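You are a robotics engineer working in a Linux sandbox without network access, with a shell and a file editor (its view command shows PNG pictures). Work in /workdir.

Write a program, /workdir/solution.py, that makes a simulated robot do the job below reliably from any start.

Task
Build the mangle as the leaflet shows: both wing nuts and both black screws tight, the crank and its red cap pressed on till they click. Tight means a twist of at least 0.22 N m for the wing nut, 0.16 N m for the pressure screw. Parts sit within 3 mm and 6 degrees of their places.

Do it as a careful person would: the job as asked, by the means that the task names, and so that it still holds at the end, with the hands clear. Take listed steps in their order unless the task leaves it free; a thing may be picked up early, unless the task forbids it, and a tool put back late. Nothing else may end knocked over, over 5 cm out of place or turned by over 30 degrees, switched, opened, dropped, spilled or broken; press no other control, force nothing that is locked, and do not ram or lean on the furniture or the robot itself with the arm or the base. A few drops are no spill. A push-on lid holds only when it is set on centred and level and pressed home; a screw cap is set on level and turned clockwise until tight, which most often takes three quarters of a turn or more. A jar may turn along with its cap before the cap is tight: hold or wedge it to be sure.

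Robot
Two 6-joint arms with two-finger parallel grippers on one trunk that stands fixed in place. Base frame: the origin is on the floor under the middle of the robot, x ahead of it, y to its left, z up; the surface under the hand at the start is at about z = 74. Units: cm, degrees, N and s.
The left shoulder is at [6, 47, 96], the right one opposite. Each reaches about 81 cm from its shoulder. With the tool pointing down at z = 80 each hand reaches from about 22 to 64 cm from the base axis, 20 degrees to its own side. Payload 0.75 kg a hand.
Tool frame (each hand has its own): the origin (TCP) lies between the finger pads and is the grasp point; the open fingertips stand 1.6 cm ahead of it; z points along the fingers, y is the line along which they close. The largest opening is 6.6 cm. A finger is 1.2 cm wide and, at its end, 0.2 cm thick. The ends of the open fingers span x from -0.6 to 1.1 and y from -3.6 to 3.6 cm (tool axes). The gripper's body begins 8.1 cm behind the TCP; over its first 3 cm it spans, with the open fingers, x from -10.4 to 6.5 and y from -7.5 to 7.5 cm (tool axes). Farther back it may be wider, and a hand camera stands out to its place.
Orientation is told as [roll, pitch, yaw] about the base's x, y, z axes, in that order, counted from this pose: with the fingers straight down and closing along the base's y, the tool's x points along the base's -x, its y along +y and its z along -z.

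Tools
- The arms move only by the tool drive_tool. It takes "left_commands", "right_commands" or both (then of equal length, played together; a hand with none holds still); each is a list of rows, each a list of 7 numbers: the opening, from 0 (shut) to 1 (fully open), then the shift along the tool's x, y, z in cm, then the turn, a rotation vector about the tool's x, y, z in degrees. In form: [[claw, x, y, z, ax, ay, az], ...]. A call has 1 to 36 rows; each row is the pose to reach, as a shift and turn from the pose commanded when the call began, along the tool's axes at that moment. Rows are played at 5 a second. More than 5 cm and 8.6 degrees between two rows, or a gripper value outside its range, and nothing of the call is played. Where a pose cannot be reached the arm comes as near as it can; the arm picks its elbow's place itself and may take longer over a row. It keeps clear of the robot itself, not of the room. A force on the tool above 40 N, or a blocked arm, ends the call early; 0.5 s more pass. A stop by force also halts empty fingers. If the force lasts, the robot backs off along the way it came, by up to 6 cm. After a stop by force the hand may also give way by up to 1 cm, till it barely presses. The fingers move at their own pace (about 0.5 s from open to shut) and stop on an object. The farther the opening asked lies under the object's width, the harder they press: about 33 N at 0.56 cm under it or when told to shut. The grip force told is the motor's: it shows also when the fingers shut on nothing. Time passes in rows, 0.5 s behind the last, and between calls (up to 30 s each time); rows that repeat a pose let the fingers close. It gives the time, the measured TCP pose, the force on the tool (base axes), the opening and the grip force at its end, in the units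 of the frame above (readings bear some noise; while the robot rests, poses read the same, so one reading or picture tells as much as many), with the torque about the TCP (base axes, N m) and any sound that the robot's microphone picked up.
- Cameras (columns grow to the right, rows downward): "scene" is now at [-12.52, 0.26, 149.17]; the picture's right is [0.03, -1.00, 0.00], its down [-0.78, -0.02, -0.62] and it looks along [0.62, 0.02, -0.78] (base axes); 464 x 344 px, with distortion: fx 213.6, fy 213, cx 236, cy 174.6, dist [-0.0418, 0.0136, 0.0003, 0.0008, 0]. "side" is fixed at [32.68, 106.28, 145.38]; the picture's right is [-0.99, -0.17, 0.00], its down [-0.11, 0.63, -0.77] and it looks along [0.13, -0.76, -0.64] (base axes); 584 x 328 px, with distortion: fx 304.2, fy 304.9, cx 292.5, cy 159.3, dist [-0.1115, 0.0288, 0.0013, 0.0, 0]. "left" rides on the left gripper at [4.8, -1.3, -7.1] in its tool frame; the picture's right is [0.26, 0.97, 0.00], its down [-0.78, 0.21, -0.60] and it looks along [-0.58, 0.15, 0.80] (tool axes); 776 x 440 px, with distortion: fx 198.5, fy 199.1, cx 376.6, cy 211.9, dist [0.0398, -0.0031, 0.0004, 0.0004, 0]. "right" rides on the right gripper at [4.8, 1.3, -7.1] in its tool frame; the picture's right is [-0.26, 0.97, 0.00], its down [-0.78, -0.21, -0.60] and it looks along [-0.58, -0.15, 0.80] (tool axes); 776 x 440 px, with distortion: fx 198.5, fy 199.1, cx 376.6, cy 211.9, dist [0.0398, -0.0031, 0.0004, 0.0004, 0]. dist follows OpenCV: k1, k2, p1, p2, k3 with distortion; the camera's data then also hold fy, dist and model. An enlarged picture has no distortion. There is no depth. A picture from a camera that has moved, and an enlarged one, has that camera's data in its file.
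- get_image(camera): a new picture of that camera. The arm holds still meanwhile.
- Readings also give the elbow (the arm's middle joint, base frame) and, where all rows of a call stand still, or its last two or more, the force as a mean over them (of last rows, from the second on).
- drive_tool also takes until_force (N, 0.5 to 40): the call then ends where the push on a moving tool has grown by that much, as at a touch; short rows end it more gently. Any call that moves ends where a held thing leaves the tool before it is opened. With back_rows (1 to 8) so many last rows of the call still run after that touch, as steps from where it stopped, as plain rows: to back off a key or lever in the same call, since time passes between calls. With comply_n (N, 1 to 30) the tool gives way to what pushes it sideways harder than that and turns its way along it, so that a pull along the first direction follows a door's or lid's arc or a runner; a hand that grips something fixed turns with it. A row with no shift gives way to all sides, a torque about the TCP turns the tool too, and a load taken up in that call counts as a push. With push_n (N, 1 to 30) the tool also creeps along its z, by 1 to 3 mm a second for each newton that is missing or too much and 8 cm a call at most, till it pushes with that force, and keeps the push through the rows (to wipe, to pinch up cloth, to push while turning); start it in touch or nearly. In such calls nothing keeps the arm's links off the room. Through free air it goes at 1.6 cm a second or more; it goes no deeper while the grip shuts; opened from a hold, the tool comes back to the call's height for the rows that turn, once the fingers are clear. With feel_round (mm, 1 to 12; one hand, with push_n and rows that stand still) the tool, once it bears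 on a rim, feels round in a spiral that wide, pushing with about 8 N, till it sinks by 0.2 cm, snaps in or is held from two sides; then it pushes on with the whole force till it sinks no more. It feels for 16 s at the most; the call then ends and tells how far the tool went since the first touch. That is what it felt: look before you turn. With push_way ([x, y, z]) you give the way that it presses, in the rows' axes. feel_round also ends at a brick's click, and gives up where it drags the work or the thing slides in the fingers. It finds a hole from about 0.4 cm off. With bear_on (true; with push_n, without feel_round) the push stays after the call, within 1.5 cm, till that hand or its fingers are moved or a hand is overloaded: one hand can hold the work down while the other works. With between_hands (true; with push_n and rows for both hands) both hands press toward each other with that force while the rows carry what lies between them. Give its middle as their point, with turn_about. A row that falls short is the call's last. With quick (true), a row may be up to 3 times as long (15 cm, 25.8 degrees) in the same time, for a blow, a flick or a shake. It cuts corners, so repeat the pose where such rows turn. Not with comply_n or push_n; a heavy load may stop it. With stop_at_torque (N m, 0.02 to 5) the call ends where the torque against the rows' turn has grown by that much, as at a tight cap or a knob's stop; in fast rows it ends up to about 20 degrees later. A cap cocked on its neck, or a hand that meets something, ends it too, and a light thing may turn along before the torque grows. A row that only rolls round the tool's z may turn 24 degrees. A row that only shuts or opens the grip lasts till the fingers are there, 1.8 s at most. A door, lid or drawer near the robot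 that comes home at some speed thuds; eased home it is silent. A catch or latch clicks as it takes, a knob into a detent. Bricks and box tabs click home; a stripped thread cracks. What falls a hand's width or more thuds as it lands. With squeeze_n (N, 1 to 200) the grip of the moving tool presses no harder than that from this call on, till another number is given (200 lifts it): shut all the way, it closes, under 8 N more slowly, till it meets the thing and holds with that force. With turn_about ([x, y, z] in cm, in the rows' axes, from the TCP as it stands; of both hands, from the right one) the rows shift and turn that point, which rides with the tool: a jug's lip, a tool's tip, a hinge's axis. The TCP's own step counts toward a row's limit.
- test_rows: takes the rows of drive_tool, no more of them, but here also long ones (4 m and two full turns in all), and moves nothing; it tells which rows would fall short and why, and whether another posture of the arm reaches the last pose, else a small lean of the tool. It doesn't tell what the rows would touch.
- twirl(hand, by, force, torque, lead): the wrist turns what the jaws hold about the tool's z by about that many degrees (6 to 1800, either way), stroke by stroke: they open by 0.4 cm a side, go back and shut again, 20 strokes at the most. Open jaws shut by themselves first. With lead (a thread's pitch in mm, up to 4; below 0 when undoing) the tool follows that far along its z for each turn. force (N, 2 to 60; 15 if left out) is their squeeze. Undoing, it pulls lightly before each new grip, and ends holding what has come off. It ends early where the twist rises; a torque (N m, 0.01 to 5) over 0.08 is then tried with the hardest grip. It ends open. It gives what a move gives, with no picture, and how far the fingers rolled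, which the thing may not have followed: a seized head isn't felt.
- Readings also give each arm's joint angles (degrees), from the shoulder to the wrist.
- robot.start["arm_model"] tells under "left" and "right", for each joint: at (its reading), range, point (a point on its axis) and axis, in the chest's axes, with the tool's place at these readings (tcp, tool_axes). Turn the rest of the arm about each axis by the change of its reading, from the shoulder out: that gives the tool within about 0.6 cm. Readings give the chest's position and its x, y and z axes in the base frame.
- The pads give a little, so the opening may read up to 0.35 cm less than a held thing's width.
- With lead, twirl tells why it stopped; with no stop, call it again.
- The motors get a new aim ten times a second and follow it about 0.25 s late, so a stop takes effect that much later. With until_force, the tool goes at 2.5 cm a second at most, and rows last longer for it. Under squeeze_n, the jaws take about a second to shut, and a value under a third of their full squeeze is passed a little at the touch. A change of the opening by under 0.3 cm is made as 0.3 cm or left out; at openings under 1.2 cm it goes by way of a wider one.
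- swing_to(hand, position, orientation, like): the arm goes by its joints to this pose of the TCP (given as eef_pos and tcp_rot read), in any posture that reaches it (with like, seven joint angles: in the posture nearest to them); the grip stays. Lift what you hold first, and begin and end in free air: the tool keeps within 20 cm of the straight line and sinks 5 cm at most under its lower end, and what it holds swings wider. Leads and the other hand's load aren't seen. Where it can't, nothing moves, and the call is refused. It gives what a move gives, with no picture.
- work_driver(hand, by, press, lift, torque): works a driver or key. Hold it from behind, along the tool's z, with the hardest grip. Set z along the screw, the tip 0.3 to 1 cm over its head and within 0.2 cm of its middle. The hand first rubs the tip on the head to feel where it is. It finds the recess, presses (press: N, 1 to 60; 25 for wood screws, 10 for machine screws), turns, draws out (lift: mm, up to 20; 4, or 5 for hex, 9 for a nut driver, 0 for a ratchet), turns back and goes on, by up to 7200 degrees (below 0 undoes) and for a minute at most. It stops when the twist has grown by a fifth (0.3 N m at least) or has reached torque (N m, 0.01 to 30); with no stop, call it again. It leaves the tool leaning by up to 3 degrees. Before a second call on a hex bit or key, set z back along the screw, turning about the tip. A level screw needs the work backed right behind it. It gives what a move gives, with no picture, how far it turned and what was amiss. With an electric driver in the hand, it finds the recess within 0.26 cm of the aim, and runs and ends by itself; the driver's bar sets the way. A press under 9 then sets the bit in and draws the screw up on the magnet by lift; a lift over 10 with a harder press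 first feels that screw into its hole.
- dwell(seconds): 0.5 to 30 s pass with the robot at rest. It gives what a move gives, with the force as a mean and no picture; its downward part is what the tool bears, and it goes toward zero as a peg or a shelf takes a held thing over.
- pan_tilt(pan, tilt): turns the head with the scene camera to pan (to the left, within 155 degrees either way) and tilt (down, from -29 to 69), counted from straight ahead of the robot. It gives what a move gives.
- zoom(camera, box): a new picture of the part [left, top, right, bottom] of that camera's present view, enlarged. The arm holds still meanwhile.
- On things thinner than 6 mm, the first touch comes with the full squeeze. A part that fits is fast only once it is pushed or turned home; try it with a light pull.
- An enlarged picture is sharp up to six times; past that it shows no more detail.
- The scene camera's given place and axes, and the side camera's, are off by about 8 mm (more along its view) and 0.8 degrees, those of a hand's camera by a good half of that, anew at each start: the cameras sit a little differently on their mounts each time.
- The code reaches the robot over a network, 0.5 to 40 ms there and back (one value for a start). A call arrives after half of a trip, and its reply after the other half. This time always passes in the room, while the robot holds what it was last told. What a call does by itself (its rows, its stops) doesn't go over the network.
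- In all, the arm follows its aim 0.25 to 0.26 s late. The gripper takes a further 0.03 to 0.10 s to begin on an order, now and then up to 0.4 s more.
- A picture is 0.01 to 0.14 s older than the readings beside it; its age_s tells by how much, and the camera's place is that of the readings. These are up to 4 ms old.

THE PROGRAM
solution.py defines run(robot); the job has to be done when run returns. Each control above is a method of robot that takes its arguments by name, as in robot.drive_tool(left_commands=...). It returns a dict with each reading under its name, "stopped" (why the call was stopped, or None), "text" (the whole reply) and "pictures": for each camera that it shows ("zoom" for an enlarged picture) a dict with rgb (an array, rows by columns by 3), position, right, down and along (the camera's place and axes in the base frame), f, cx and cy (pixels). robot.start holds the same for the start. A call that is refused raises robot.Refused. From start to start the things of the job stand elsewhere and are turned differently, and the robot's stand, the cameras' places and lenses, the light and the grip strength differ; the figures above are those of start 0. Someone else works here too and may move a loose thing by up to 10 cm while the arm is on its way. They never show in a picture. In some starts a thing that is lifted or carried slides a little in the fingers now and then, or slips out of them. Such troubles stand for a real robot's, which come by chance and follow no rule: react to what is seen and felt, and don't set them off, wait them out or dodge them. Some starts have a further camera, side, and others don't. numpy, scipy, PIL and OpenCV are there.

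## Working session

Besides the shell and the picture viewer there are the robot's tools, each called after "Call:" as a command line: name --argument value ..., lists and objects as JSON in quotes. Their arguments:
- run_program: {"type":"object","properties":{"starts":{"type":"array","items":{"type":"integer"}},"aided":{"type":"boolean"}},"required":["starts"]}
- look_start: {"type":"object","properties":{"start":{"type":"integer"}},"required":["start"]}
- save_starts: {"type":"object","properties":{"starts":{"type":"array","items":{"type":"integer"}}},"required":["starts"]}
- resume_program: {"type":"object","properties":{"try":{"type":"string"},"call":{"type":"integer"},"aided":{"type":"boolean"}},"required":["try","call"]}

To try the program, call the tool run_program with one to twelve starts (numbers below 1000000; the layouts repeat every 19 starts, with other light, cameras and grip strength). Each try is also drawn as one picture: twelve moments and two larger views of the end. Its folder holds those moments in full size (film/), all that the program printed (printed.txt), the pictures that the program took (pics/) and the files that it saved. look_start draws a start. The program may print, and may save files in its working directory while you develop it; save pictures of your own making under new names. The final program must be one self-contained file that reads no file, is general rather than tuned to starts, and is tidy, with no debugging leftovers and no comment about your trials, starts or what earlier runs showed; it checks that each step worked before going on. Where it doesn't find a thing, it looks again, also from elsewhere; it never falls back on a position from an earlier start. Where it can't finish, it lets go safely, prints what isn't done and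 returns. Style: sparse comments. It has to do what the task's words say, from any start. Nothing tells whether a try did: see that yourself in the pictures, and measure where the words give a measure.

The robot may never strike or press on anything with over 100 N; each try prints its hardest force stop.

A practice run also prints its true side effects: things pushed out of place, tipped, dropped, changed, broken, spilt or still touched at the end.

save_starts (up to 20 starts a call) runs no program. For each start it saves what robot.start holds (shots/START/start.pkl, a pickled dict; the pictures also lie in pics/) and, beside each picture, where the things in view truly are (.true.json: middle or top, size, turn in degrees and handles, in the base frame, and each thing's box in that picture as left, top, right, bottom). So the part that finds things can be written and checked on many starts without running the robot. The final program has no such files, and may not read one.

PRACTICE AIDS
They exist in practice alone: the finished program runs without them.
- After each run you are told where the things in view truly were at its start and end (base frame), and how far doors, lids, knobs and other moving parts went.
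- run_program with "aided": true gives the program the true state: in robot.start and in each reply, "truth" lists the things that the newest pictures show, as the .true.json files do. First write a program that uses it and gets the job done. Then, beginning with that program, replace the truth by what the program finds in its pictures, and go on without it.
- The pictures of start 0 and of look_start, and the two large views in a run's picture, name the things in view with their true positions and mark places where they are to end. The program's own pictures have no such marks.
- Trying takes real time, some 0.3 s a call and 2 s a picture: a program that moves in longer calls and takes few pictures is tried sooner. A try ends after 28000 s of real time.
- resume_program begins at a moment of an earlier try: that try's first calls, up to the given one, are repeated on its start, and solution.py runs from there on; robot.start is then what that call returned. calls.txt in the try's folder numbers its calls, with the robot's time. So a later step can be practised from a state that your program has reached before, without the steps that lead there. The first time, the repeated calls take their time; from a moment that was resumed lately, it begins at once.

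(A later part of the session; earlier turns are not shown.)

View /workdir/pics/a.png

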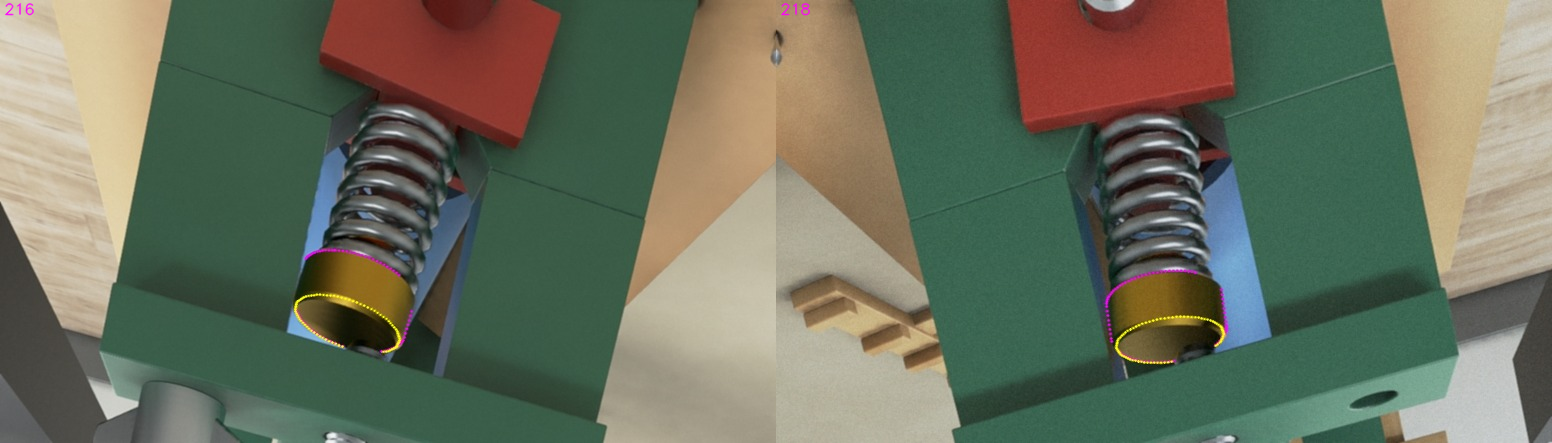

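```bash
cd /workdir/dev; ls; wc -l *.py | tail -1; cat hands.py
```

```text
__pycache__
an.py
arm.py
bak
bl
build.py
cage.py
cal3.pkl
cam8.pkl
clean_077.txt
dl
dl.py
drive.py
droptest.py
e1.py
ed.py
ex.py
exp.py
fliptest.py
found13.pkl
fr3.pkl
frameP.pkl
geo.py
hands.py
harness.py
job.py
job_old.py
lg
manual.py
mosaic.py
off.py
pfit.py
plot.py
rests.py
rs
seat.py
shapes.py
sheet.py
show.py
simwalk.py
slips.py
stk
t1.py
t10.py
t11.py
t12.py
t13.py
t14.py
t15.py
t16.py
t17.py
t18.py
t19.py
t2.py
t20.py
t21.py
t22.py
t23.py
t24.py
t25.py
t26.py
t27.py
t3.py
t30.py
t4.py
t40.py
t41.py
t42.py
t43.py
t44.py
t45.py
t46.py
t47.py
t48.py
t49.py
t5.py
t50.py
t51.py
t52.py
t53.py
t54.py
t55.py
t6.py
t60.py
t61.py
t62.py
t7.py
t70.py
t71.py
t72.py
t73.py
t74.py
t75.py
t76.py
t8.py
t80.py
t81.py
t82.py
t83.py
t84.py
t9.py
tows.pkl
tows.py
truth.py
tx
views13.pkl
vis.py
walk.py
wk
world.py
  5244 total
from arm import *

# ---------------------------------------------------------------- finding, taking and setting down

ROUND = [(0, 0, yaw) for yaw in range(0, 360, 20)]
ACROSS_X, ACROSS_Y = [(0, 0, 90), (0, 0, -90)], [(0, 0, 0), (0, 0, 180)]

# squeeze, height of the fingertips, and the places and bearings of the grasps
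HOLDS = {
    'pan': (40, 0.6, [(0, y, yaw) for yaw in (0, 180) for y in (-4.85, 4.85)]),
    'brass bearing': (20, 0.9, ACROSS_X),
    'red bearing': (20, 1.1, ACROSS_X),
    'drive roller': (40, -1.0, ACROSS_Y),
    'blue roller': (40, -1.0, ACROSS_Y),
    'spring': (15, 1.3, ROUND),
    'button': (20, 0.55, ROUND),
    'top bar': (40, 0.3, ACROSS_Y),
    'wing nut': (25, 0.3, ACROSS_Y),
    'screw': (25, KNOB_Z + 0.05, [(0, 0, yaw) for yaw in range(0, 360, 60)]),
    'block': (40, 1.4, ACROSS_Y),
    'board': (40, 0.15, [(0, 1.1, 0), (0, 1.1, 180)]),
    'crank': (40, 0.35, [(0, 0, 180)]),
    'cap': (40, 0.25, ROUND),
}
FLANGES = [(k * 0.985, 0, yaw) for k in (1, -1) for yaw in (0, 180)]
MORE_HOLDS = {
    'pan': [(x, k * 4.85, yaw) for x in (-4, 4) for k in (1, -1) for yaw in (0, 180)]
    + [(k * 8.35, 0, yaw) for k in (1, -1) for yaw in (90, -90)],
    'brass bearing': FLANGES, 'red bearing': FLANGES, 'wing nut': [(0, 0, yaw) for yaw in (25, -25, 155, -155, 90, -90)],
    'crank': [(0, 0, 0)], 'board': [(x, 1.1, yaw) for x in (-2.5, 2.5) for yaw in (0, 180)],
}
LEANS = (0, 12, 24, 35, 45, -12, -24, -35, -45)
FITTING_LEANS = {'pan': (15,), 'drive roller': (15,), 'blue roller': (15,), 'crank': (-20, -30), 'cap': (-20, -30)}
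PADS = shift(PAD_X, 0, TIP - 0.6)
OVERTURNED = shift(0, 0, 0.97) @ turn(0, 180, 0)
UNDOING = 96  # degrees that free a screw from the start of its thread
IN_SLOTS = ('brass bearing', 'red bearing', 'spring', 'button')


def span(name, G):
    """How wide a thing is between the pads."""
    return {'pan': 0.3, 'top bar': 2.6, 'screw': 3.15, 'crank': 2.3}.get(name) or np.ptp(KINDS[name].shape.vertices @ G[:3, 1])


def widths(name, T, P, turns):
    """How wide a thing at T is between the pads of a tool at P, with the tool turned about the vertical."""
    if name == 'pan':
        return np.full(len(turns), span(name, inv(T) @ P))
    solids = (apply(T, solid)[:, :2] - (P @ PADS)[:2, 3] for solid in KINDS[name].shape.solids)
    rims = (p[ConvexHull(p).vertices] @ (1, 1j) for p in solids)
    points = np.concatenate([np.linspace(p, np.roll(p, 1), 25).ravel() for p in rims])
    across = np.outer(np.exp(-1j * np.radians(yaw_of(P[:, 1:]) + np.array(turns))), points)
    return np.array([np.ptp(np.r_[0, p.real[np.abs(p.imag) < 0.65]]) for p in across])


def steady(name, T, G):
    """Whether a thing meets the pads squarely; else it turns as they close."""
    found = widths(name, T, T @ G, (0, -8, 8))
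    return found[0] < found.min() + 0.03


def grasp(x, y, tip, yaw, lean=0.0, pad=PAD_X):
    """The tool's pose, in a thing's frame, with the fingertips at a height."""
    return upright(x, y, tip + 0.6, yaw, lean) @ shift(-pad, 0, 0.6 - TIP)


END_GRASPS = [OVERTURNED @ grasp(k * 10.5, 0.1, 0.33, 90 - 90 * j, -45 * j * k) for j in (1, -1) for k in (1, -1)]


def grasps(name):
    """The grasps for fitting a thing."""
    _, tip, places = HOLDS[name]
    leans = (0, 12, 24) if name in IN_SLOTS else FITTING_LEANS.get(name, (0,))
    found = [grasp(x, y, tip + 0.004 * abs(lean) * (tip < 1.5 and KINDS[name].size < 6), yaw, lean,
                   0.0 if name in ('wing nut', 'screw') else PAD_X) for lean in leans for x, y, yaw in places]
    return [turn(roll, 0, 0) @ G for roll in (0, 12, -12, 24, -24, 34, -34) for G in found] if 'roller' in name else found


def shifting_grasps(name, T, lean):
    """The grasps on a thing, however it lies, that lean so far from the vertical."""
    _, tip, places = HOLDS[name]
    found = []
    for x, y, yaw in places + MORE_HOLDS.get(name, []):
        P = upright(x, y, tip + 0.6, yaw)
        up = (T @ P)[2]
        if abs(up[1]) < 0.45:
            P = P @ turn(0, math.degrees(math.atan2(-up[0], -up[2])) - lean, 0)
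            found.append(pose(T[2, :3] * (0.004 * abs(lean) + max(TABLE + 0.85 - up[3], 0))) @ P @ shift(-PAD_X, 0, 0.6 - TIP))
    return found


def rough_grasps(name, T, lean):
    """Grasps on a small thing from all sides, and from those at which it is narrowest."""
    if KINDS[name].size > 6:
        return []
    x, y, z = apply(T, (4.76, 0, 4.6) if name == 'crank' else (0, 0, HOLDS[name][1] + 0.6))
    yaws = yaw_of(T[:, 2:]) + np.arange(0, 360, 5)
    found = widths(name, T, grasp(x, y, z, 0), yaws)
    narrowest = (found == ndimage.minimum_filter1d(found, 7, mode='wrap')) & (np.ptp(found) > 0.1)
    yaws = yaws[(narrowest | (np.arange(len(yaws)) % 3 == 0)) & (found < OPEN - 1)]
    found = [inv(T) @ grasp(x, y, max(z - 0.6, TABLE + 0.25) + 0.004 * abs(lean), yaw, lean) for yaw in yaws]
    return [G for G in found if span(name, G) < OPEN - 1 and all(
        finger.distance(apply(inv(P), KINDS[name].cloud)).min() > 0.15 for finger, P in fingers(G, span(name, G) + 0.9))]


def standing(kind, rest, G):
    """The turn about its own axis with which a thing in a grasp can be set down in a pose of rest, or None."""
    spins = range(0, 360, kind.period) if kind.period else (0, 90 - yaw_of(G[:, 1:]), 270 - yaw_of(G[:, 1:]))
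    ups = ((S, kind.rests[rest][2] @ S @ G) for S in (turn(0, 0, spin) for spin in spins))
    return next((S for S, up in ups if abs(up[1]) < 0.15 and up[2] < -0.53), None)


def turning_grasps(name, T, rests):
    """The grasps with which a thing can be turned far, from how it lies into one of some poses of rest."""
    return [G for make in (shifting_grasps, rough_grasps) for lean in (45, -45) if rests for G in make(name, T, lean)
            if any(standing(KINDS[name], rest, G) is not None for rest in rests) and steady(name, T, G)]


def swivel_arc(place, G):
    """The tool's poses as a board that is held by one end comes down from standing on the other, and swivels in the pads."""
    k, pivot = np.sign(G[0, 3]), shift(PAD_X, 0, TIP - 0.3)
    foot, way = shift(-k * 11.8, 0, 0), -k * np.sign(G[1, 1])
    return [place @ foot @ turn(0, -k * (80 - 77 * s), 0) @ inv(foot) @ G @ pivot @ turn(0, 90 * way * s, 0) @ inv(pivot)
            for s in np.linspace(0, 1, 13)]


def backed(T, distance):
    return T @ shift(0, 0, -distance)


class Hands:
    def __init__(self, robot):
        self.robot, self.world = robot, World()
        self.left, self.right = (Arm(robot, side, self.world) for side in ('left', 'right'))
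        self.busy, self.scene_tint = None, None
        self.unrest, self.dice = 0.0, np.random.default_rng(0)

    def tell(self, text):
        print(f'{max(self.left.reply["time"], self.right.reply["time"]):5.0f} s  {text}')

    def use(self, arm):
        """Gives one arm the room above the table."""
        if self.busy not in (None, arm):
            self.stand_aside(self.busy)
        self.busy = arm

    def stand_aside(self, arm, far=False):
        k = 1 if arm is self.left else -1
        arm.travel(upright(15, k * 78, 108, k * 70) if far else upright(35, k * 43, 104))
        self.busy = None

    def overview(self):
        """The whole table as the scene camera sees it, with both arms out of its way."""
        for arm in sorted((self.left, self.right), key=lambda a: a is not self.busy):
            self.stand_aside(arm, far=True)
        self.robot.pan_tilt(pan=14, tilt=52)
        whole = View(self.robot.get_image(camera='scene')['pictures']['scene'])
        tiles = []
        for near, far in ((21, 50), (45, 78)):
            for y in range(-38, 90, 30):
                uv = whole.project(apply(inv(whole.told), box(near, far, y - 18, y + 18, TABLE, TABLE + 2)))
                window = np.r_[np.maximum(uv.min(0), 0), np.minimum(uv.max(0), (whole.w, whole.h))]
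                if (window[2:] - window[:2]).min() > 25:
                    tiles.append(View(self.robot.zoom(camera='scene', box=[int(v) for v in window])['pictures']['zoom']))
        if self.scene_tint is None:
            self.scene_tint = table_tint(whole, whole.told)
        view = View(stitch(whole, tiles), self.scene_tint)
        return Sight(view, self.world.head, whole.told, inv(whole.told) @ view.told)

    def survey(self):
        world, whole = self.world, self.overview()
        world.outline_table(whole)
        world.take_stock(whole, LARGE)
        if not world.all('frame'):
            raise Trouble('the frame is not to be seen')
        world.calibrate()
        world.outline_leaflet(whole)
        world.take_stock(whole, SMALL)
        world.calibrate()
        self.log('survey', whole, world.things)  #DBG
        middle = apply(world.frame.T, (0, 0, 6))
        small = np.mean([t.T[:3, 3] for t in world.things if t.kind.size < 6] or [middle], axis=0)
        for arm, aims in ((self.right, (0.6 * middle + 0.4 * small, small, 0.3 * middle + 0.7 * small)),
                          (self.left, (middle + (0, 12, 0), middle, middle))):
            best = 0.0
            for aim, roll, lean in zip(aims, (0, 70, -70), (35, 15, 45)):
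                self.face(arm, aim, 30, lean, roll)
                sight = arm.look()
                fit = find_mount(sight.view, inv(arm.told_mount), arm.opening)
                if fit.score > best:
                    best, arm.mount = fit.score, inv(fit.T)
                if arm.tint is None:
                    arm.tint = table_tint(sight.view, sight.camera)
                sight.view.balance(arm.tint)
                sight.lens, sight.screens = arm.mount, fingers(inv(arm.mount), arm.opening)
                self.register(sight, world.things)
                world.take_stock(sight, middle=aim, half=22)
                self.log(f'calibrate {arm.side} mount {fit.score:.2f} {np.round(arm.errors, 1)}', sight, world.things)  #DBG
        world.outline_table(whole)
        world.outline_leaflet(whole)

    def face(self, arm, point, distance, lean=30, roll=0, bearing=None):
        """Points the hand's camera at a place, from as near to the asked side as the arm can."""
        self.use(arm)
        if bearing is None:
            bearing = math.degrees(math.atan2(*(point - arm.chain.base)[1::-1]))
        cloud = self.world.cloud(arm=arm)
        for more, farther in ((m, f) for f in (0, 6, 12, 20) for m in (0, 10, 20, 30)):
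            T = upright(*point, bearing, min(lean + more, 60)) @ turn(0, 0, roll) @ shift(-2.5, 0, 7 - distance - farther)
            if arm.solve(T, slack=2) is not None and arm.room(T, cloud, OPEN, arm.load()).min() > 3:
                return arm.travel(T, OPEN)
        raise Trouble('no place to look from')

    def glance(self, arm, point, half, *view):
        """A picture of a place from a side, or None if the hand does not get there."""
        try:
            self.face(arm, point, *view)
            return arm.look(point, half)
        except Bump:
            self.back_off()
        except Trouble:
            pass

    def register(self, sight, things):
        """Fits the things on the table that are well in view, the largest first, and learns from them."""
        for thing in sorted((t for t in things if t.mark and t.name != 'rack'), key=lambda t: -len(t.kind.cloud)):
            X = inv(sight.camera) @ thing.T
            if X[2, 3] < 3 or sight.view.f[0] * thing.kind.size / np.linalg.norm(X[:3, 3]) < 11:
                continue
            prior = self.world.leeway(sight, X, 0.25, 1.5)
            radius = 3 * math.sqrt(np.linalg.inv(prior).diagonal()[:3].max())
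            if radius > 0.5 * thing.kind.size + 0.6:
                continue
            fit = self.world.track(sight, thing, prior, radius)
            if fit.score > 0.33 and fit.count > 60:
                self.world.note(sight, thing, fit)
                if radius > 1.5:
                    self.world.calibrate()
        self.world.calibrate()

    def sight_of(self, arm, thing, margin):
        return arm.look(apply(thing.T, thing.shape.middle), 0.5 * np.linalg.norm(thing.kind.high - thing.kind.low) + margin)

    def spot(self, arm, thing, reach=1.6, turned=None):
        """Finds a thing on the table exactly, from where the hand is. False if it is not near its place."""
        kind = thing.kind
        sight = self.sight_of(arm, thing, reach + 1)
        step = 12 if kind.size < 6 else 4
        count = round((turned or step) / step)
        yaws, rest = step * np.arange(-count, count + 1), pose(thing.T[2, 3] * EZ, thing.T[:3, :3])
        own = [t for t in self.world.things if t is thing or t.within(thing) and thing.name != 'frame']
        score, fit = self.world.find(sight, kind, apply(thing.T, thing.shape.middle), reach, own, yaws, rest)
        if score < 0.3:
            self.log(f'spot weak {score:.2f}')  #DBG
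            fit = self.world.polish(sight, kind, thing.T, self.world.screens(sight, own))
        self.log(f'spot {thing.name} {score:.2f} edges {fit.score:.2f}', sight, [thing], fit)  #DBG
        expected = gap(sight.camera @ fit.T, thing.T)[0] < 0.6
        if score < 0.45 and (fit.score < (0.27 if expected else 0.4) or fit.count < 60):
            return False
        self.adopt(sight, thing, fit)
        return True

    def locate(self, arm, guesses=()):
        """Finds the frame exactly from where the hand is, at its known place or near one of some guesses."""
        world, frame, sight = self.world, self.world.frame, arm.look()
        tries = []
        for mark in [frame.mark] + [Mark(F) for F in guesses]:
            frame.mark = mark
            X = inv(sight.camera) @ frame.T
            prior = world.leeway(sight, X, 0.5, 2.0) if guesses else 2 * world.leeway(sight, X, 0.12, 0.4)
            tries.append((world.track(sight, frame, prior, 0.8 if guesses else 0.4), mark))
        fit, frame.mark = max(tries, key=lambda t: t[0].score)
        before = arm.T  #DBG
        if fit.score > 0.37 and fit.count > 300 or fit.score > 0.52 and fit.count > 200 or fit.score > 0.58 and fit.count > 100:
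            self.adopt(sight, frame, fit)
        elif guesses or fit.score < 0.22 and fit.count > 150:
            self.log(f'locate failed {fit.score:.2f} n {fit.count}', sight, [frame], fit)  #DBG
< truncated lines 390-607 >
...ding(arm, thing, place, cloud, opening)
            if T is None:
                return False
            droop = max(np.min(apply(place, thing.shape.vertices)[:, 2]) - np.min(apply(T @ thing.seat, thing.shape.vertices)[:, 2]), 0)
            if look:
                arm.travel(self.above(arm, T, 3.5 + droop))
                self.holds(arm, thing)
        arm.line(raised(T, 0.7 + droop))
        arm.line(raised(T, -0.1), 0.3)
        arm.settle(raised(T, -0.1), 0.2, tries=1)
        seen = arm.T @ inv(T) @ place
        arm.grip(opening)
        thing.lay(levelled(seen, place))
        arm.line(backed(arm.T, 4.0))
        return True

    def put_back(self, arm, thing):
        """Sets a held thing down to take it anew: a roller where it lay, others at a free place, if need be at a slant."""
        kind, cloud = thing.kind, self.world.cloud(self.world.parts_of(thing))
        opening = min(span(thing.name, thing.grasp) + 0.9, OPEN)
        rests = [kind.rests[n] @ S for n in kind.on_table for S in [standing(kind, n, thing.grasp)] if S is not None]
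        slants = [upright(0, 0, 0, 0, lean) @ thing.seat for lean in (55, -55, 30, -30, 0)]
        slants = [pose((0, 0, TABLE - (kind.cloud @ T[2, :3]).min()), T[:3, :3]) for T in slants]
        for rest in rests + sorted(slants, key=lambda T: apply(T, kind.shape.middle)[2]):
            found, merits = self.free_places(thing, rest)
            found = found[np.argsort(-merits)]
            places = [thing.source] if 'roller' in thing.name and thing.source[2, 3] < TABLE + 3 else []
            places += list(found[arm.spare(found @ thing.grasp) > 1][:600])
            tries = (place for place in places if self.landing(arm, thing, place, cloud, opening) is not None)
            if any(self.set_down(arm, thing, place, opening) for place in islice(tries, 3)):
                if any(rest is T for T in slants):
                    raise Lost(thing)
                return
        raise Trouble(f'no place to set down the {thing.name}')

    def holds(self, arm, thing, sight=None):
        """Checks that a thing is still in the hand, and finds how it sits there."""
        if arm.opening < max(thing.width - 0.55, 0.08):
            raise Lost
        sight, seat = sight or self.sight_of(arm, thing, 1.0), thing.seat
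        A, along = carry(inv(seat)), 0.005 if thing.kind.size > 5 else 0.04
        loose, tight = (np.linalg.inv(A @ np.diag(s) ** 2 @ A.T) for s in ([0.25, 0.04, 0.2, 1.0, 4.0, 1.0],
                                                                         [along, 0.03, 0.04, 0.4, 0.6, 0.4]))
        fit, slid = self.world.track(sight, thing, tight, 0.1), [self.world.track(sight, thing, loose, 0.35)]
        for tilt in (-45, -30, -15, 15, 30, 45) if max(fit.score, slid[0].score) < 0.33 else ():
            thing.seat = PADS @ turn(0, tilt, 0) @ inv(PADS) @ seat
            slid.append(self.world.track(sight, thing, loose, 0.5))
        slid, thing.seat = max(slid, key=lambda f: f.score * (f.count > 0.5 * fit.count)), seat
        self.log(f'holds {thing.name} {fit.score:.2f} {untwist(sight.lens @ fit.T @ inv(thing.seat))} {slid.score:.2f} {untwist(sight.lens @ slid.T @ inv(thing.seat))}', sight, [thing], slid if slid.score > fit.score + 0.06 else fit)  #DBG
        if slid.score > fit.score + (0.06 if thing.kind.size > 5 else 0.025):
            fit = slid
        if fit.score > 0.25:
            thing.seat = sight.lens @ fit.T

    def back_off(self):
        """Draws the working hand back after a stop."""
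        arm = self.busy or self.left
        self.log('back off')  #DBG
        self.tell(f'The {arm.side} hand backs off.')
        with suppress(Bump, Lost, Trouble):
            if not arm.load() and arm.opening < 4:
                arm.grip(arm.opening + 1.0)
            straight = not arm.load() and arm.solve(backed(arm.T, 3), slack=0.4) is not None
            arm.line(backed(arm.T, 3) if straight else self.above(arm, arm.T, 3))

    def persist(self, thing, action, what):
        """Repeats an action till it works, with ever more varied plans, and looks for the thing whenever it is lost."""
        missing = []
        for attempt in range(12):
            self.unrest = 0.4 * min(max(attempt - 1, 0), 5)
            try:
                while missing:
                    self.regain(missing[-1])
                    missing.pop()
                if action():
                    self.unrest = 0.0
                    return
            except (Bump, Barred) as error:
                self.log(f'note {error!r}')  #DBG
                self.back_off()
            except Lost as lost:
                gone = lost.args[0] if lost.args else thing
                missing = [t for t in missing if t is not gone] + [gone]
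        raise Trouble(f'could not {what} the {thing.name}')

    def plan_overturn(self, board):
        """The arm, grasp, opening, place and way down to it for turning a board back on its underside, or None."""
        cloud = self.world.cloud([board])
        ways = [(arm, G, opening) for arm in (self.left, self.right) for _, G, opening in self.options(arm, board, END_GRASPS)]
        places, merits = self.free_places(board, board.kind.rests[0])
        for n, (arm, G, opening) in product(np.argsort(-merits)[:400], ways):
            arc = swivel_arc(places[n], G)
            if all(self.rate(arm, P, cloud, 5.0, hover=3.0) is not None for P in arc[::-3]):
                return arm, G, opening, places[n], arc
        return None

    def overturn(self, board, arm, G, opening, place, arc):
        if self.take(arm, board, G, opening):
            arm.travel(self.above(arm, arc[0], 3.0))
            self.holds(arm, board)
            arm.line(arc[0], 0.7)
            arm.grip(0, 8)
            arm.trace(arc, False)
            arm.grip(5.0)
            board.lay(place)
            arm.line(backed(arm.T, 3.0))
            if not self.examine(arm, board):
                raise Lost
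        return board.T[2, 2] > 0

    def side_up(self, arm, board):
        """The two sides of a board look alike, but for the bevel at the corners of its tongue. In doubt it counts as overturned."""
        sides, scores = sorted((board.T, board.T @ OVERTURNED), key=lambda T: -T[2, 2]), np.zeros(2)
        for k in (1, -1):
            corner = apply(board.T, (k * 8.5, 3.0, 0.5))
            for bearing in (math.degrees(math.atan2(*(board.T[:2, :2] @ (-k, -0.6))[::-1])), None):
                sight = self.glance(arm, corner, 3.5, 12, 35, 0, bearing)
                if sight:
                    others = self.world.screens(sight, [board])
                    fits = [self.world.polish(sight, board.kind, T, others, 0.4) for T in sides]
                    scores = np.maximum(scores, [fit.score for fit in fits])
                    self.log(f'side {bearing} {[(round(f.score, 2), f.count) for f in fits]}', sight, [board], fits[0])  #DBG
                    break
        board.lay(sides[int(scores[0] < scores[1] + 0.07)])

    def drag(self, thing):
        """Presses the shut fingers on a thing that no grasp gets at, and draws it to where it has more room."""
        cloud, own = self.world.cloud(self.world.parts_of(thing)), apply(thing.T, thing.kind.cloud)
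        others, middle = cKDTree(cloud), apply(thing.T, thing.shape.middle)
        ways = [rot((0, 0, a)) @ EX * 7 for a in range(0, 360, 20)]
        ways = [way for way in ways if self.world.inland(middle + way)[0] > 3]
        ways.sort(key=lambda way: -sum(min(others.query(own + s * way)[0].min(), 8 * s) / s for s in (0.15, 0.3, 0.6, 1)))
        for way, along in product(ways[:4], (0, 0.35, -0.35, 0.7, -0.7)):
            spot = middle + along * thing.kind.size * thing.T[:3, 0]
            apart = np.linalg.norm((own - spot)[:, :2], axis=1)
            spot[2] = own[apart < apart.min() + 0.7, 2].max()
            touches = [upright(*spot, yaw, lean) @ shift(-PAD_X, 0, -TIP) for _, _, yaw in ROUND for lean in (0, 20, 40)]
            found = [(min(values), arm, T) for arm in (self.left, self.right) for T in touches
                     for values in [[self.rate(arm, P, cloud, 0.0) for P in (T, pose(way) @ T)]] if None not in values]
            if found:
                break
        else:
            raise Trouble(f'no way to move the {thing.name}')
        _, arm, T = max(found, key=lambda f: f[0])
        self.use(arm)
        arm.travel(backed(T, 5), 0.0)
        arm.line(raised(T, 0.5))
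        arm.trace([pose(s * way - depth * EZ) @ T for depth, s in [(0, 0), (0.4, 0)] + [(0.7, s / 8) for s in range(9)]], False)
        self.log(f'drag {thing.name} {arm.side} {way} {along} lean {angle(T[:3, 2], -EZ):.0f} {(arm.T - T)[:3, 3] - way} f {arm.force}')  #DBG
        arm.line(self.above(arm, arm.T, 3.0))
        thing.lay(pose(0.8 * way) @ thing.T)
        if not self.examine(arm, thing):
            raise Lost

    def shift_thing(self, thing, usable, **wishes):
        """Moves a thing to another place on the table; where it may not have come to lie as planned, looks at it."""
        def action():
            if isinstance(thing.host, Arm):
                self.put_back(thing.host, thing)
            plan = thing.name == 'board' and thing.T[2, 2] < -0.9 and self.plan_overturn(thing)
            if plan:
                self.log(f'overturn {plan[0].side} {plan[3][:3, 3]}')  #DBG
                return self.overturn(thing, *plan)
            plan = self.plan_shift(thing, usable, **wishes)
            if plan is None:
                return self.drag(thing)
            arm, G, opening, place = plan
            self.log(f'shift {thing.name} by {arm.side} to {np.round(place[:2, 3])} {yaw_of(place):.0f} lean {angle((thing.T @ G)[:3, 2], -EZ):.0f} tilt {angle(thing.T[:3, 2], EZ):.0f} to {angle(place[:3, 2], EZ):.0f} span {widths(thing.name, thing.T, thing.T @ G, [0])[0]:.1f} {span(thing.name, G):.1f}')  #DBG
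            sure = min(thing.T[2, 2], place[2, 2]) > 0.99 and steady(thing.name, thing.T, G)
            done = self.take(arm, thing, G, opening) and self.set_down(arm, thing, place, opening)
            if not sure and thing.mark and thing.kind.size < 6 and not self.examine(arm, thing):
                raise Lost
            return done
        self.persist(thing, action, 'move')

    def bring(self, thing, wanted):
        """Shifts a thing till its fitter can take it with one of the wanted grasps; gives those it can."""
        for _ in range(12):
            found = self.options(self.fitter(thing), thing, wanted)
            if found:
                return found
            self.shift_thing(thing, lambda place: self.options(self.fitter(thing), thing, wanted, place, True))
        raise Trouble(f'the {thing.name} could not be brought within reach')

    def examine(self, arm, thing):
        """Finds how a thing lies near its known place, from above and from the side that the frame leaves free."""
        world, middle, sights = self.world, apply(thing.T, thing.shape.middle), []
        x, y, _ = apply(inv(world.frame.T), middle)
        free = yaw_of(world.frame.T) + math.degrees(math.atan2(-y, -x * (abs(x) > 10))) if 1 < math.hypot(x, y) < 25 else None
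        for views in ([(0, 0, None)], [(40, 0, free), (40, 90, None)]):
            tries = (self.glance(arm, middle, thing.kind.size + 4.5, thing.kind.size + 13, *view) for view in views)
            sights += islice(filter(None, tries), 1)
        if not sights:
            return False
        score = world.search(sights, thing, middle, 2.5)
        for sight in sights:  #DBG
            self.log(f'search {thing.name} {score:.2f} {thing.T[:3, 3]} {thing.T[2, :3]} {world.values}', sight, [thing])  #DBG
        if score > 0.33 and thing.name == 'cap':
            world.find_bore(sights, thing)
            self.log(f'bore {world.values}')  #DBG
        if score > 0.33 and thing.name == 'board':
            self.side_up(arm, thing)
        if score > 0.33 and thing.name != 'frame' and world.touches(thing, thing.T):
            world.find_perch(sights[0], thing)
            self.log(f'search perch {thing.T[:3, 3]} {thing.T[2, :3]}', sights[0], [thing])  #DBG
        return score > 0.33

    def recover(self, thing):
        """Looks for a thing that has left the hand or its place: nearby, then all over the table."""
        world, arm = self.world, self.busy or self.left
        where = arm.trail if thing.carried_by(arm) else thing.T
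        thing.lay(flat(*where[:2, 3], thing.kind.rests[0][2, 3], yaw_of(thing.T)))
        last = thing.T[:3, 3]
        self.log(f'recover {thing.name} near {last}')  #DBG
        if arm.opening < OPEN - 0.5:
            arm.grip(min(arm.opening + 1.0, OPEN))
        for place, view in self.lookouts(thing, last):
            arm = min((self.left, self.right), key=lambda a: np.linalg.norm(place - a.chain.base) - 15 * (a is arm))
            sight = self.glance(arm, place, 12 + thing.kind.size, *view)
            score = world.search([sight], thing, place, 14) if sight else 0
            self.log(f'search {thing.name} {score:.2f} {thing.T[:3, 3]} {thing.T[2, :3]}')  #DBG
            if score > 0.27 and self.examine(arm, thing):
                return True
        return False

    def lookouts(self, thing, last):
        """Places to look at for a thing, and from where: near its last place, where the head finds it, and round the frame."""
        frame, distance = self.world.frame, 16 + thing.kind.size
        yield last, (distance, 15, 0)
        yield last, (distance + 2, 15, 90)
        if self.world.search([self.overview()], thing, np.array([48.0, 22.0]), (26, 72)) >= 0.3:
            yield thing.T[:3, 3], (distance + 4, 15, 0)
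        yield last, (distance + 6, 15, -90)
        sides = [(apply(frame.T, (x, y, 0)), yaw_of(frame.T) + a) for x, y, a in ((0, -8, 90), (0, 8, -90), (15, 0, 180), (-15, 0, 0))]
        for place, bearing in sorted(sides, key=lambda side: np.linalg.norm(side[0] - last)):
            yield place, (distance + 4, 25, 0, bearing)
        yield last, (distance + 8, 15, 45)

    def regain(self, thing):
        arm, frame = self.busy or self.left, self.world.frame
        self.tell(f'The {thing.name} has slipped from the fingers.' if thing.host is arm else f'Looking for the {thing.name}.')
        for other in [t for t in self.world.things if t.host is arm and t is not thing]:
            self.put_back(arm, other)
        if thing.host is arm and thing.source[2, 3] > TABLE + 8 and gap(arm.trail @ thing.seat, thing.source)[0] < 12:
            thing.attach(frame, inv(frame.T) @ thing.source)
        if isinstance(thing.host, Thing) and thing.within(frame):
            self.back_off()
            if self.inspect(arm, thing) > 0.3 or self.glance(arm, thing.T[:3, 3], 5, 16, 20) and self.inspect(arm, thing) > 0.36:
                return
        if not self.recover(thing):
            raise Trouble(f'lost the {thing.name}')
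```

```bash
cd /workdir/dev; sed -n 290,512p hands.py
```

```text
            arm.fix = frame.T @ inv(arm.forward(q) @ X)

    def inspect(self, arm, thing, guesses=()):
        """Finds how a thing sits in the frame: near its known place, or near one of some guesses. Gives the score."""
        self.locate(arm)
        known = thing.seat
        sight = self.sight_of(arm, thing, 1.0 + max([gap(known, T)[0] + 1 for T in guesses], default=0))
        tries = []
        for thing.seat in [known, *guesses]:
            A = carry(pose(R=(inv(thing.T) @ self.world.frame.T)[:3, :3]))
            play = np.array([0.15, 0.15, 0.3, 2.0, 2.0, 1.5]) * (1 if thing.seat is known else 3)
            tries.append(self.world.track(sight, thing, np.linalg.inv(A @ np.diag(play) ** 2 @ A.T), 3 * play[0]))
        fit = max(tries, key=lambda f: f.score * min(f.count / 60, 1) + 0.08 * (f is tries[0]))
        seat, thing.seat = inv(thing.host.T) @ sight.camera @ fit.T, known
        self.log(f'inspect {thing.name} {fit.score:.2f} n {fit.count} off {(seat - thing.seat)[:3, 3]} {rotvec(seat @ inv(thing.seat))} of {np.array([f.score for f in tries])}', sight, [thing], fit)  #DBG
        if fit.score > 0.3:
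            thing.seat = seat
        return fit.score

    def adopt(self, sight, thing, fit):
        """Takes a fit as a thing's place on the table, and as the arm's true pose hereabouts."""
        seen = sight.camera @ fit.T
        if not thing.kind.period:
            spin = turn(0, 0, yaw_of(inv(seen) @ thing.T))
            fit.T, seen = fit.T @ spin, seen @ spin
        d, w = gap(thing.T, levelled(seen, thing.T))
        if thing.mark is None or d > 0.35 or w * thing.kind.size > 15 or not self.world.sighted(thing.mark):
            thing.lay(levelled(seen, thing.T))
        self.world.note(sight, thing, fit)
        self.world.calibrate(1)
        sight.rig.fix = thing.T @ inv(sight.camera @ fit.T) @ sight.rig.fix

    def rate(self, arm, T, cloud, opening, load=(), hover=6.0, slack=1.0):
        """How good a pose is to go down to: None if it is out of reach or too close to other things."""
        if arm.spare(T) < slack:
            return None
        qs = [arm.solve(P, slack=slack) for P in (T, backed(T, hover))]
        if any(q is None or abs(q[4]) < 12 or abs(q[3]) > 125 for q in qs):
            return None
        room = np.min([arm.room(backed(T, d), cloud, opening, load) for d in (0, hover / 2, hover)], axis=0)
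        if room[0] < 0.5 or room[1] < 0.2:
            return None
        return (min(room[0], 2.5) + 2 * min(room[1], 1.0) + 0.5 * min(arm.spare(T), 4) - angle(T[:3, 2], -EZ) / 15
                - (abs(qs[0][5]) / 110) ** 2 + self.unrest * self.dice.normal())

    def options(self, arm, thing, candidates, place=None, first=False):
        """The grasps that can be made on a thing, the best first, each with the opening to come with."""
        cloud = self.world.cloud(self.world.parts_of(thing) if thing.name != 'block' else [thing])
        found = []
        for G in candidates:
            for extra in (1.8, 0.9):
                opening = min(span(thing.name, G) + extra, OPEN)
                value = self.rate(arm, (thing.T if place is None else place) @ G, cloud, opening)
                if value is not None:
                    found.append((value + extra, G, opening))
            if found and first:
                break
        return sorted(found, key=lambda f: -f[0])

    def take(self, arm, thing, G, opening):
        """Grips a thing and lifts it a little. False if it has to be planned anew."""
        self.use(arm)
        planned = thing.T @ G
        views = [backed(planned, h) @ shift(x, 0, 0) for h, x in ((11, 6), (8, 7), (10, 0), (8, 0)) if thing.kind.size > 5]
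        cloud, wide = self.world.cloud(), max(opening, 4.6)
        arm.travel(next((P for P in views if arm.solve(P) is not None and arm.room(P, cloud, wide).min() > 1.5),
                        backed(planned, 6)), wide)
        if not (self.inspect(arm, thing) > 0.3 if thing.within(self.world.frame) else self.spot(arm, thing)):
            raise Lost
        T = thing.T @ G
        if gap(T, planned)[0] > 1.5 or self.rate(arm, T, self.world.cloud([thing]), opening, slack=0.4) is None:
            return False
        arm.claw = opening / OPEN
        clear = min(TIP - apply(inv(G), thing.shape.vertices)[:, 2].min(), 2.0) + 0.5
        if views:
            arm.line(backed(T, 6))
        arm.line(backed(T, clear))
        arm.settle(backed(T, clear), 0.15, tries=2)
        arm.line(backed(T, 0.3), 0.6)
        arm.settle(T, 0.08, tries=3)
        arm.claw = 0.0
        arm.relax(0.6, squeeze_n=HOLDS[thing.name][0])
        self.log(f'take {thing.name} {arm.side} miss {np.round(untwist(inv(T) @ arm.T), 2)} opening {arm.opening} settle {arm.misses}')  #DBG
        if not max(widths(thing.name, thing.T, T, range(-30, 31, 10)).min() - 0.45, 0.08) < arm.opening < span(thing.name, G) + 0.45:
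            arm.grip(opening)
            arm.line(backed(T, 6))
            return False
        seat = inv(G)
        seat[[0, 2], 3] += (inv(arm.T) @ T)[[0, 2], 3]
        free, threaded = thing.host is None, thing.name == 'screw' and thing.within(self.world.frame) and G[2, 2] < -0.99
        thing.source, thing.grasp, thing.width = thing.T, G, arm.opening
        thing.attach(arm, seat)
        if threaded:
            arm.roll(-UNDOING)
        up, back, cloud = self.above(arm, arm.T, 4.0), backed(arm.T, 4.0), self.world.cloud(arm=arm)
        rooms = [min(arm.room(blend(arm.T, P, s), cloud, arm.opening, arm.load()).min() for s in (0.5, 1)) for P in (up, back)]
        arm.line(back if free and rooms[0] < min(rooms[1] - 0.3, 0) and arm.reaches(back) else up)
        return True

    def above(self, arm, T, height):
        """A pose straight above another, or drawn in toward the shoulder where the reach ends."""
        inward = unit((arm.chain.base - T[:3, 3]) * (1, 1, 0))
        poses = (pose(inward * d + height * EZ) @ T for d in np.arange(0, 6, 0.5))
        return next((P for P in poses if arm.solve(P, slack=0.4, fixed=True) is not None), T)

    def free_map(self, points):
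        """A function that gives the distance of places on the table from some points and from the edge."""
        low, size = np.array([10, -70]), np.array([320, 720])
        taken = np.ones(size, bool)
        cells = np.round((points[:, :2] - low) * 4).astype(int)
        taken[tuple(cells[((cells >= 0) & (cells < size)).all(1)].T)] = False
        grid = np.moveaxis(np.mgrid[:size[0], :size[1]], 0, 2).reshape(-1, 2) / 4 + low
        free = np.minimum(ndimage.distance_transform_edt(taken) / 4, self.world.inland(grid).reshape(size) + 0.7)
        return lambda p: free[tuple(np.moveaxis(np.clip(np.round((p[..., :2] - low) * 4).astype(int), 0, size - 1), -1, 0))]

    def fitter(self, thing):
        """The arm that puts a thing in."""
        return self.right if thing.name in ('crank', 'cap') else self.left

    def free_places(self, thing, rest, avoid=None, leftward=0.0):
        """Poses on the table where a thing would lie clear of all others, and how handy they are for its fitter."""
        kind, cloud = thing.kind, self.world.cloud(self.world.parts_of(thing))
        free = self.free_map(cloud if avoid is None else np.vstack([cloud, avoid]))
        tall = cloud[cloud[:, 2] > TABLE + 8]
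        grid = np.mgrid[22:64:1.5, -36:96:1.5].reshape(2, -1).T
        spare = 60.0 - np.linalg.norm(grid - self.fitter(thing).chain.base[:2], axis=1)
        apart = cKDTree(tall[:, :2]).query(grid)[0]
        merit = (0.6 * np.minimum(spare - 0.3 * kind.size, 3.5) + 0.4 * np.minimum(apart, 11) + leftward * np.minimum(grid[:, 1], 70)
                 - 0.02 * np.linalg.norm(grid - thing.T[:2, 3], axis=1) - 0.2 * np.maximum(spare - 32, 0))
        poses, merits = [], []
        for yaw in range(0, 360, 30 if kind.size < 6 else 15):
            lying = turn(0, 0, yaw) @ rest
            outline = apply(lying, kind.cloud)[:, :2]
            outline = outline[np.unique(np.round(outline / 0.8), axis=0, return_index=True)[1]]
            room = free(grid[:, None] + outline).min(1)
            poses.append(np.tile(lying, ((room > 1.8).sum(), 1, 1)))
            poses[-1][:, :2, 3] = grid[room > 1.8]
            merits.append((merit + 0.7 * np.minimum(room, 4))[room > 1.8])
        return np.vstack(poses), np.concatenate(merits)

    def plan_shift(self, thing, usable, **wishes):
        """Chooses an arm, a grasp and a place for a thing, with the thing as near to upright as can be.
        The place is a usable one, or one where it can be turned further, or else one from which its fitter can go on."""
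        kind, upright_now = thing.kind, thing.T[2, 2] > 0.99
        for any_way in (False, True):
            makers = [shifting_grasps, rough_grasps] if any_way or not upright_now else [shifting_grasps]
            every = [(value - 2 * (not square) - (make is rough_grasps), arm, G, opening)
                     for make in makers for lean in LEANS + (50, 56) * any_way for candidates in [make(thing.name, thing.T, lean)]
                     for arm in (self.left, self.right)
                     for value, G, opening in self.options(arm, thing, candidates)[:5 if upright_now else None]
                     for square in [steady(thing.name, thing.T, G)] if square or upright_now or any_way]
            for rest in sorted(kind.on_table, key=lambda n: -kind.rests[n][2, 2]):
                fair = [(*way, S) for way in every for S in [standing(kind, rest, way[2])] if S is not None]
                plan = fair and self.match_place(thing, fair, *self.free_places(thing, kind.rests[rest], **wishes), usable)
                if plan:
                    return plan
        return None

    def match_place(self, thing, ways, places, merits, usable):
        cloud = self.world.cloud(self.world.parts_of(thing))
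        values = np.full((len(ways), len(places) + 1), -np.inf)
        for row, (value, arm, G, _, S) in zip(values[:, :-1], ways):
            tools = places @ (S @ G)
            spare = arm.spare(tools)
            aim = np.einsum('ij,ij->i', tools[:, :2, 0], places[:, :2, 3] - arm.chain.base[:2]) / (81 - spare)
            row[spare > 1.3] = (0.6 * value + merits + 0.4 * np.minimum(spare, 4) - 0.5 * aim)[spare > 1.3]
        for test in (lambda place: usable(place) or self.can_turn(thing, place),
                     lambda place: self.can_shift(thing, [self.fitter(thing)], place)):
            left = values.copy()
            for _ in range(200):
                i, j = np.unravel_index(left.argmax(), left.shape)
                if np.isinf(left[i, j]):
                    break
                _, arm, G, opening, S = ways[i]
                near = np.abs(places[:, :2, 3] - places[j, :2, 3]).max(1) < 2
                same = near & (np.abs(places[:, :3, :3] - places[j, :3, :3]).max((1, 2)) < 0.15)
                if self.rate(arm, places[j] @ S @ G, cloud, opening, hover=4.0) is None:
                    left[i, :-1][same] = -np.inf
                elif test(places[j]):
                    return arm, G, opening, places[j] @ S
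                else:
                    left[:, :-1][:, same if thing.kind.period or abs(places[j, 2, 2]) < 0.99 else near] = -np.inf
        return None

    def can_turn(self, thing, place):
        """Whether a thing that lay at a place could be taken so as to be set down more upright."""
        least = max(place[2, 2] + 0.1, 0.99 if place[2, 2] > -0.15 else -0.1)
        rests = [n for n in thing.kind.on_table if thing.kind.rests[n][2, 2] > least]
        candidates = END_GRASPS if thing.name == 'board' and rests else turning_grasps(thing.name, place, rests)
        return any(value > -2 for arm in (self.left, self.right) for value, _, _ in self.options(arm, thing, candidates, place))

    def can_shift(self, thing, arms=None, place=None):
        T = thing.T if place is None else place
        return any(self.options(arm, thing, shifting_grasps(thing.name, T, lean), T, True)
                   for lean in LEANS for arm in arms or (self.left, self.right))

    def landing(self, arm, thing, place, cloud, opening):
        """The tool's pose for setting a thing down; one that has turned far in the pads rights itself on the table."""
        poses = (place @ blend(inv(thing.seat), thing.grasp, share) for share in (0, 0.5, 1))
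        return next((T for T in poses if self.rate(arm, T, cloud, opening, hover=4.0, slack=0.5) is not None), None)

    def set_down(self, arm, thing, place, opening):
        """Sets a held thing on the table."""
        cloud = self.world.cloud(self.world.parts_of(thing))
        for look in (True, False):
            T = self.landing(arm, thing, place, cloud, opening)
            if T is None:
                return False
            droop = max(np.min(apply(place, thing.shape.vertices)[:, 2]) - np.min(apply(T @ thing.seat, thing.shape.vertices)[:, 2]), 0)
            if look:
                arm.travel(self.above(arm, T, 3.5 + droop))
                self.holds(arm, thing)
        arm.line(raised(T, 0.7 + droop))
        arm.line(raised(T, -0.1), 0.3)
        arm.settle(raised(T, -0.1), 0.2, tries=1)
        seen = arm.T @ inv(T) @ place
        arm.grip(opening)
        thing.lay(levelled(seen, place))
        arm.line(backed(arm.T, 4.0))
        return True

    def put_back(self, arm, thing):
        """Sets a held thing down to take it anew: a roller where it lay, others at a free place, if need be at a slant."""
```

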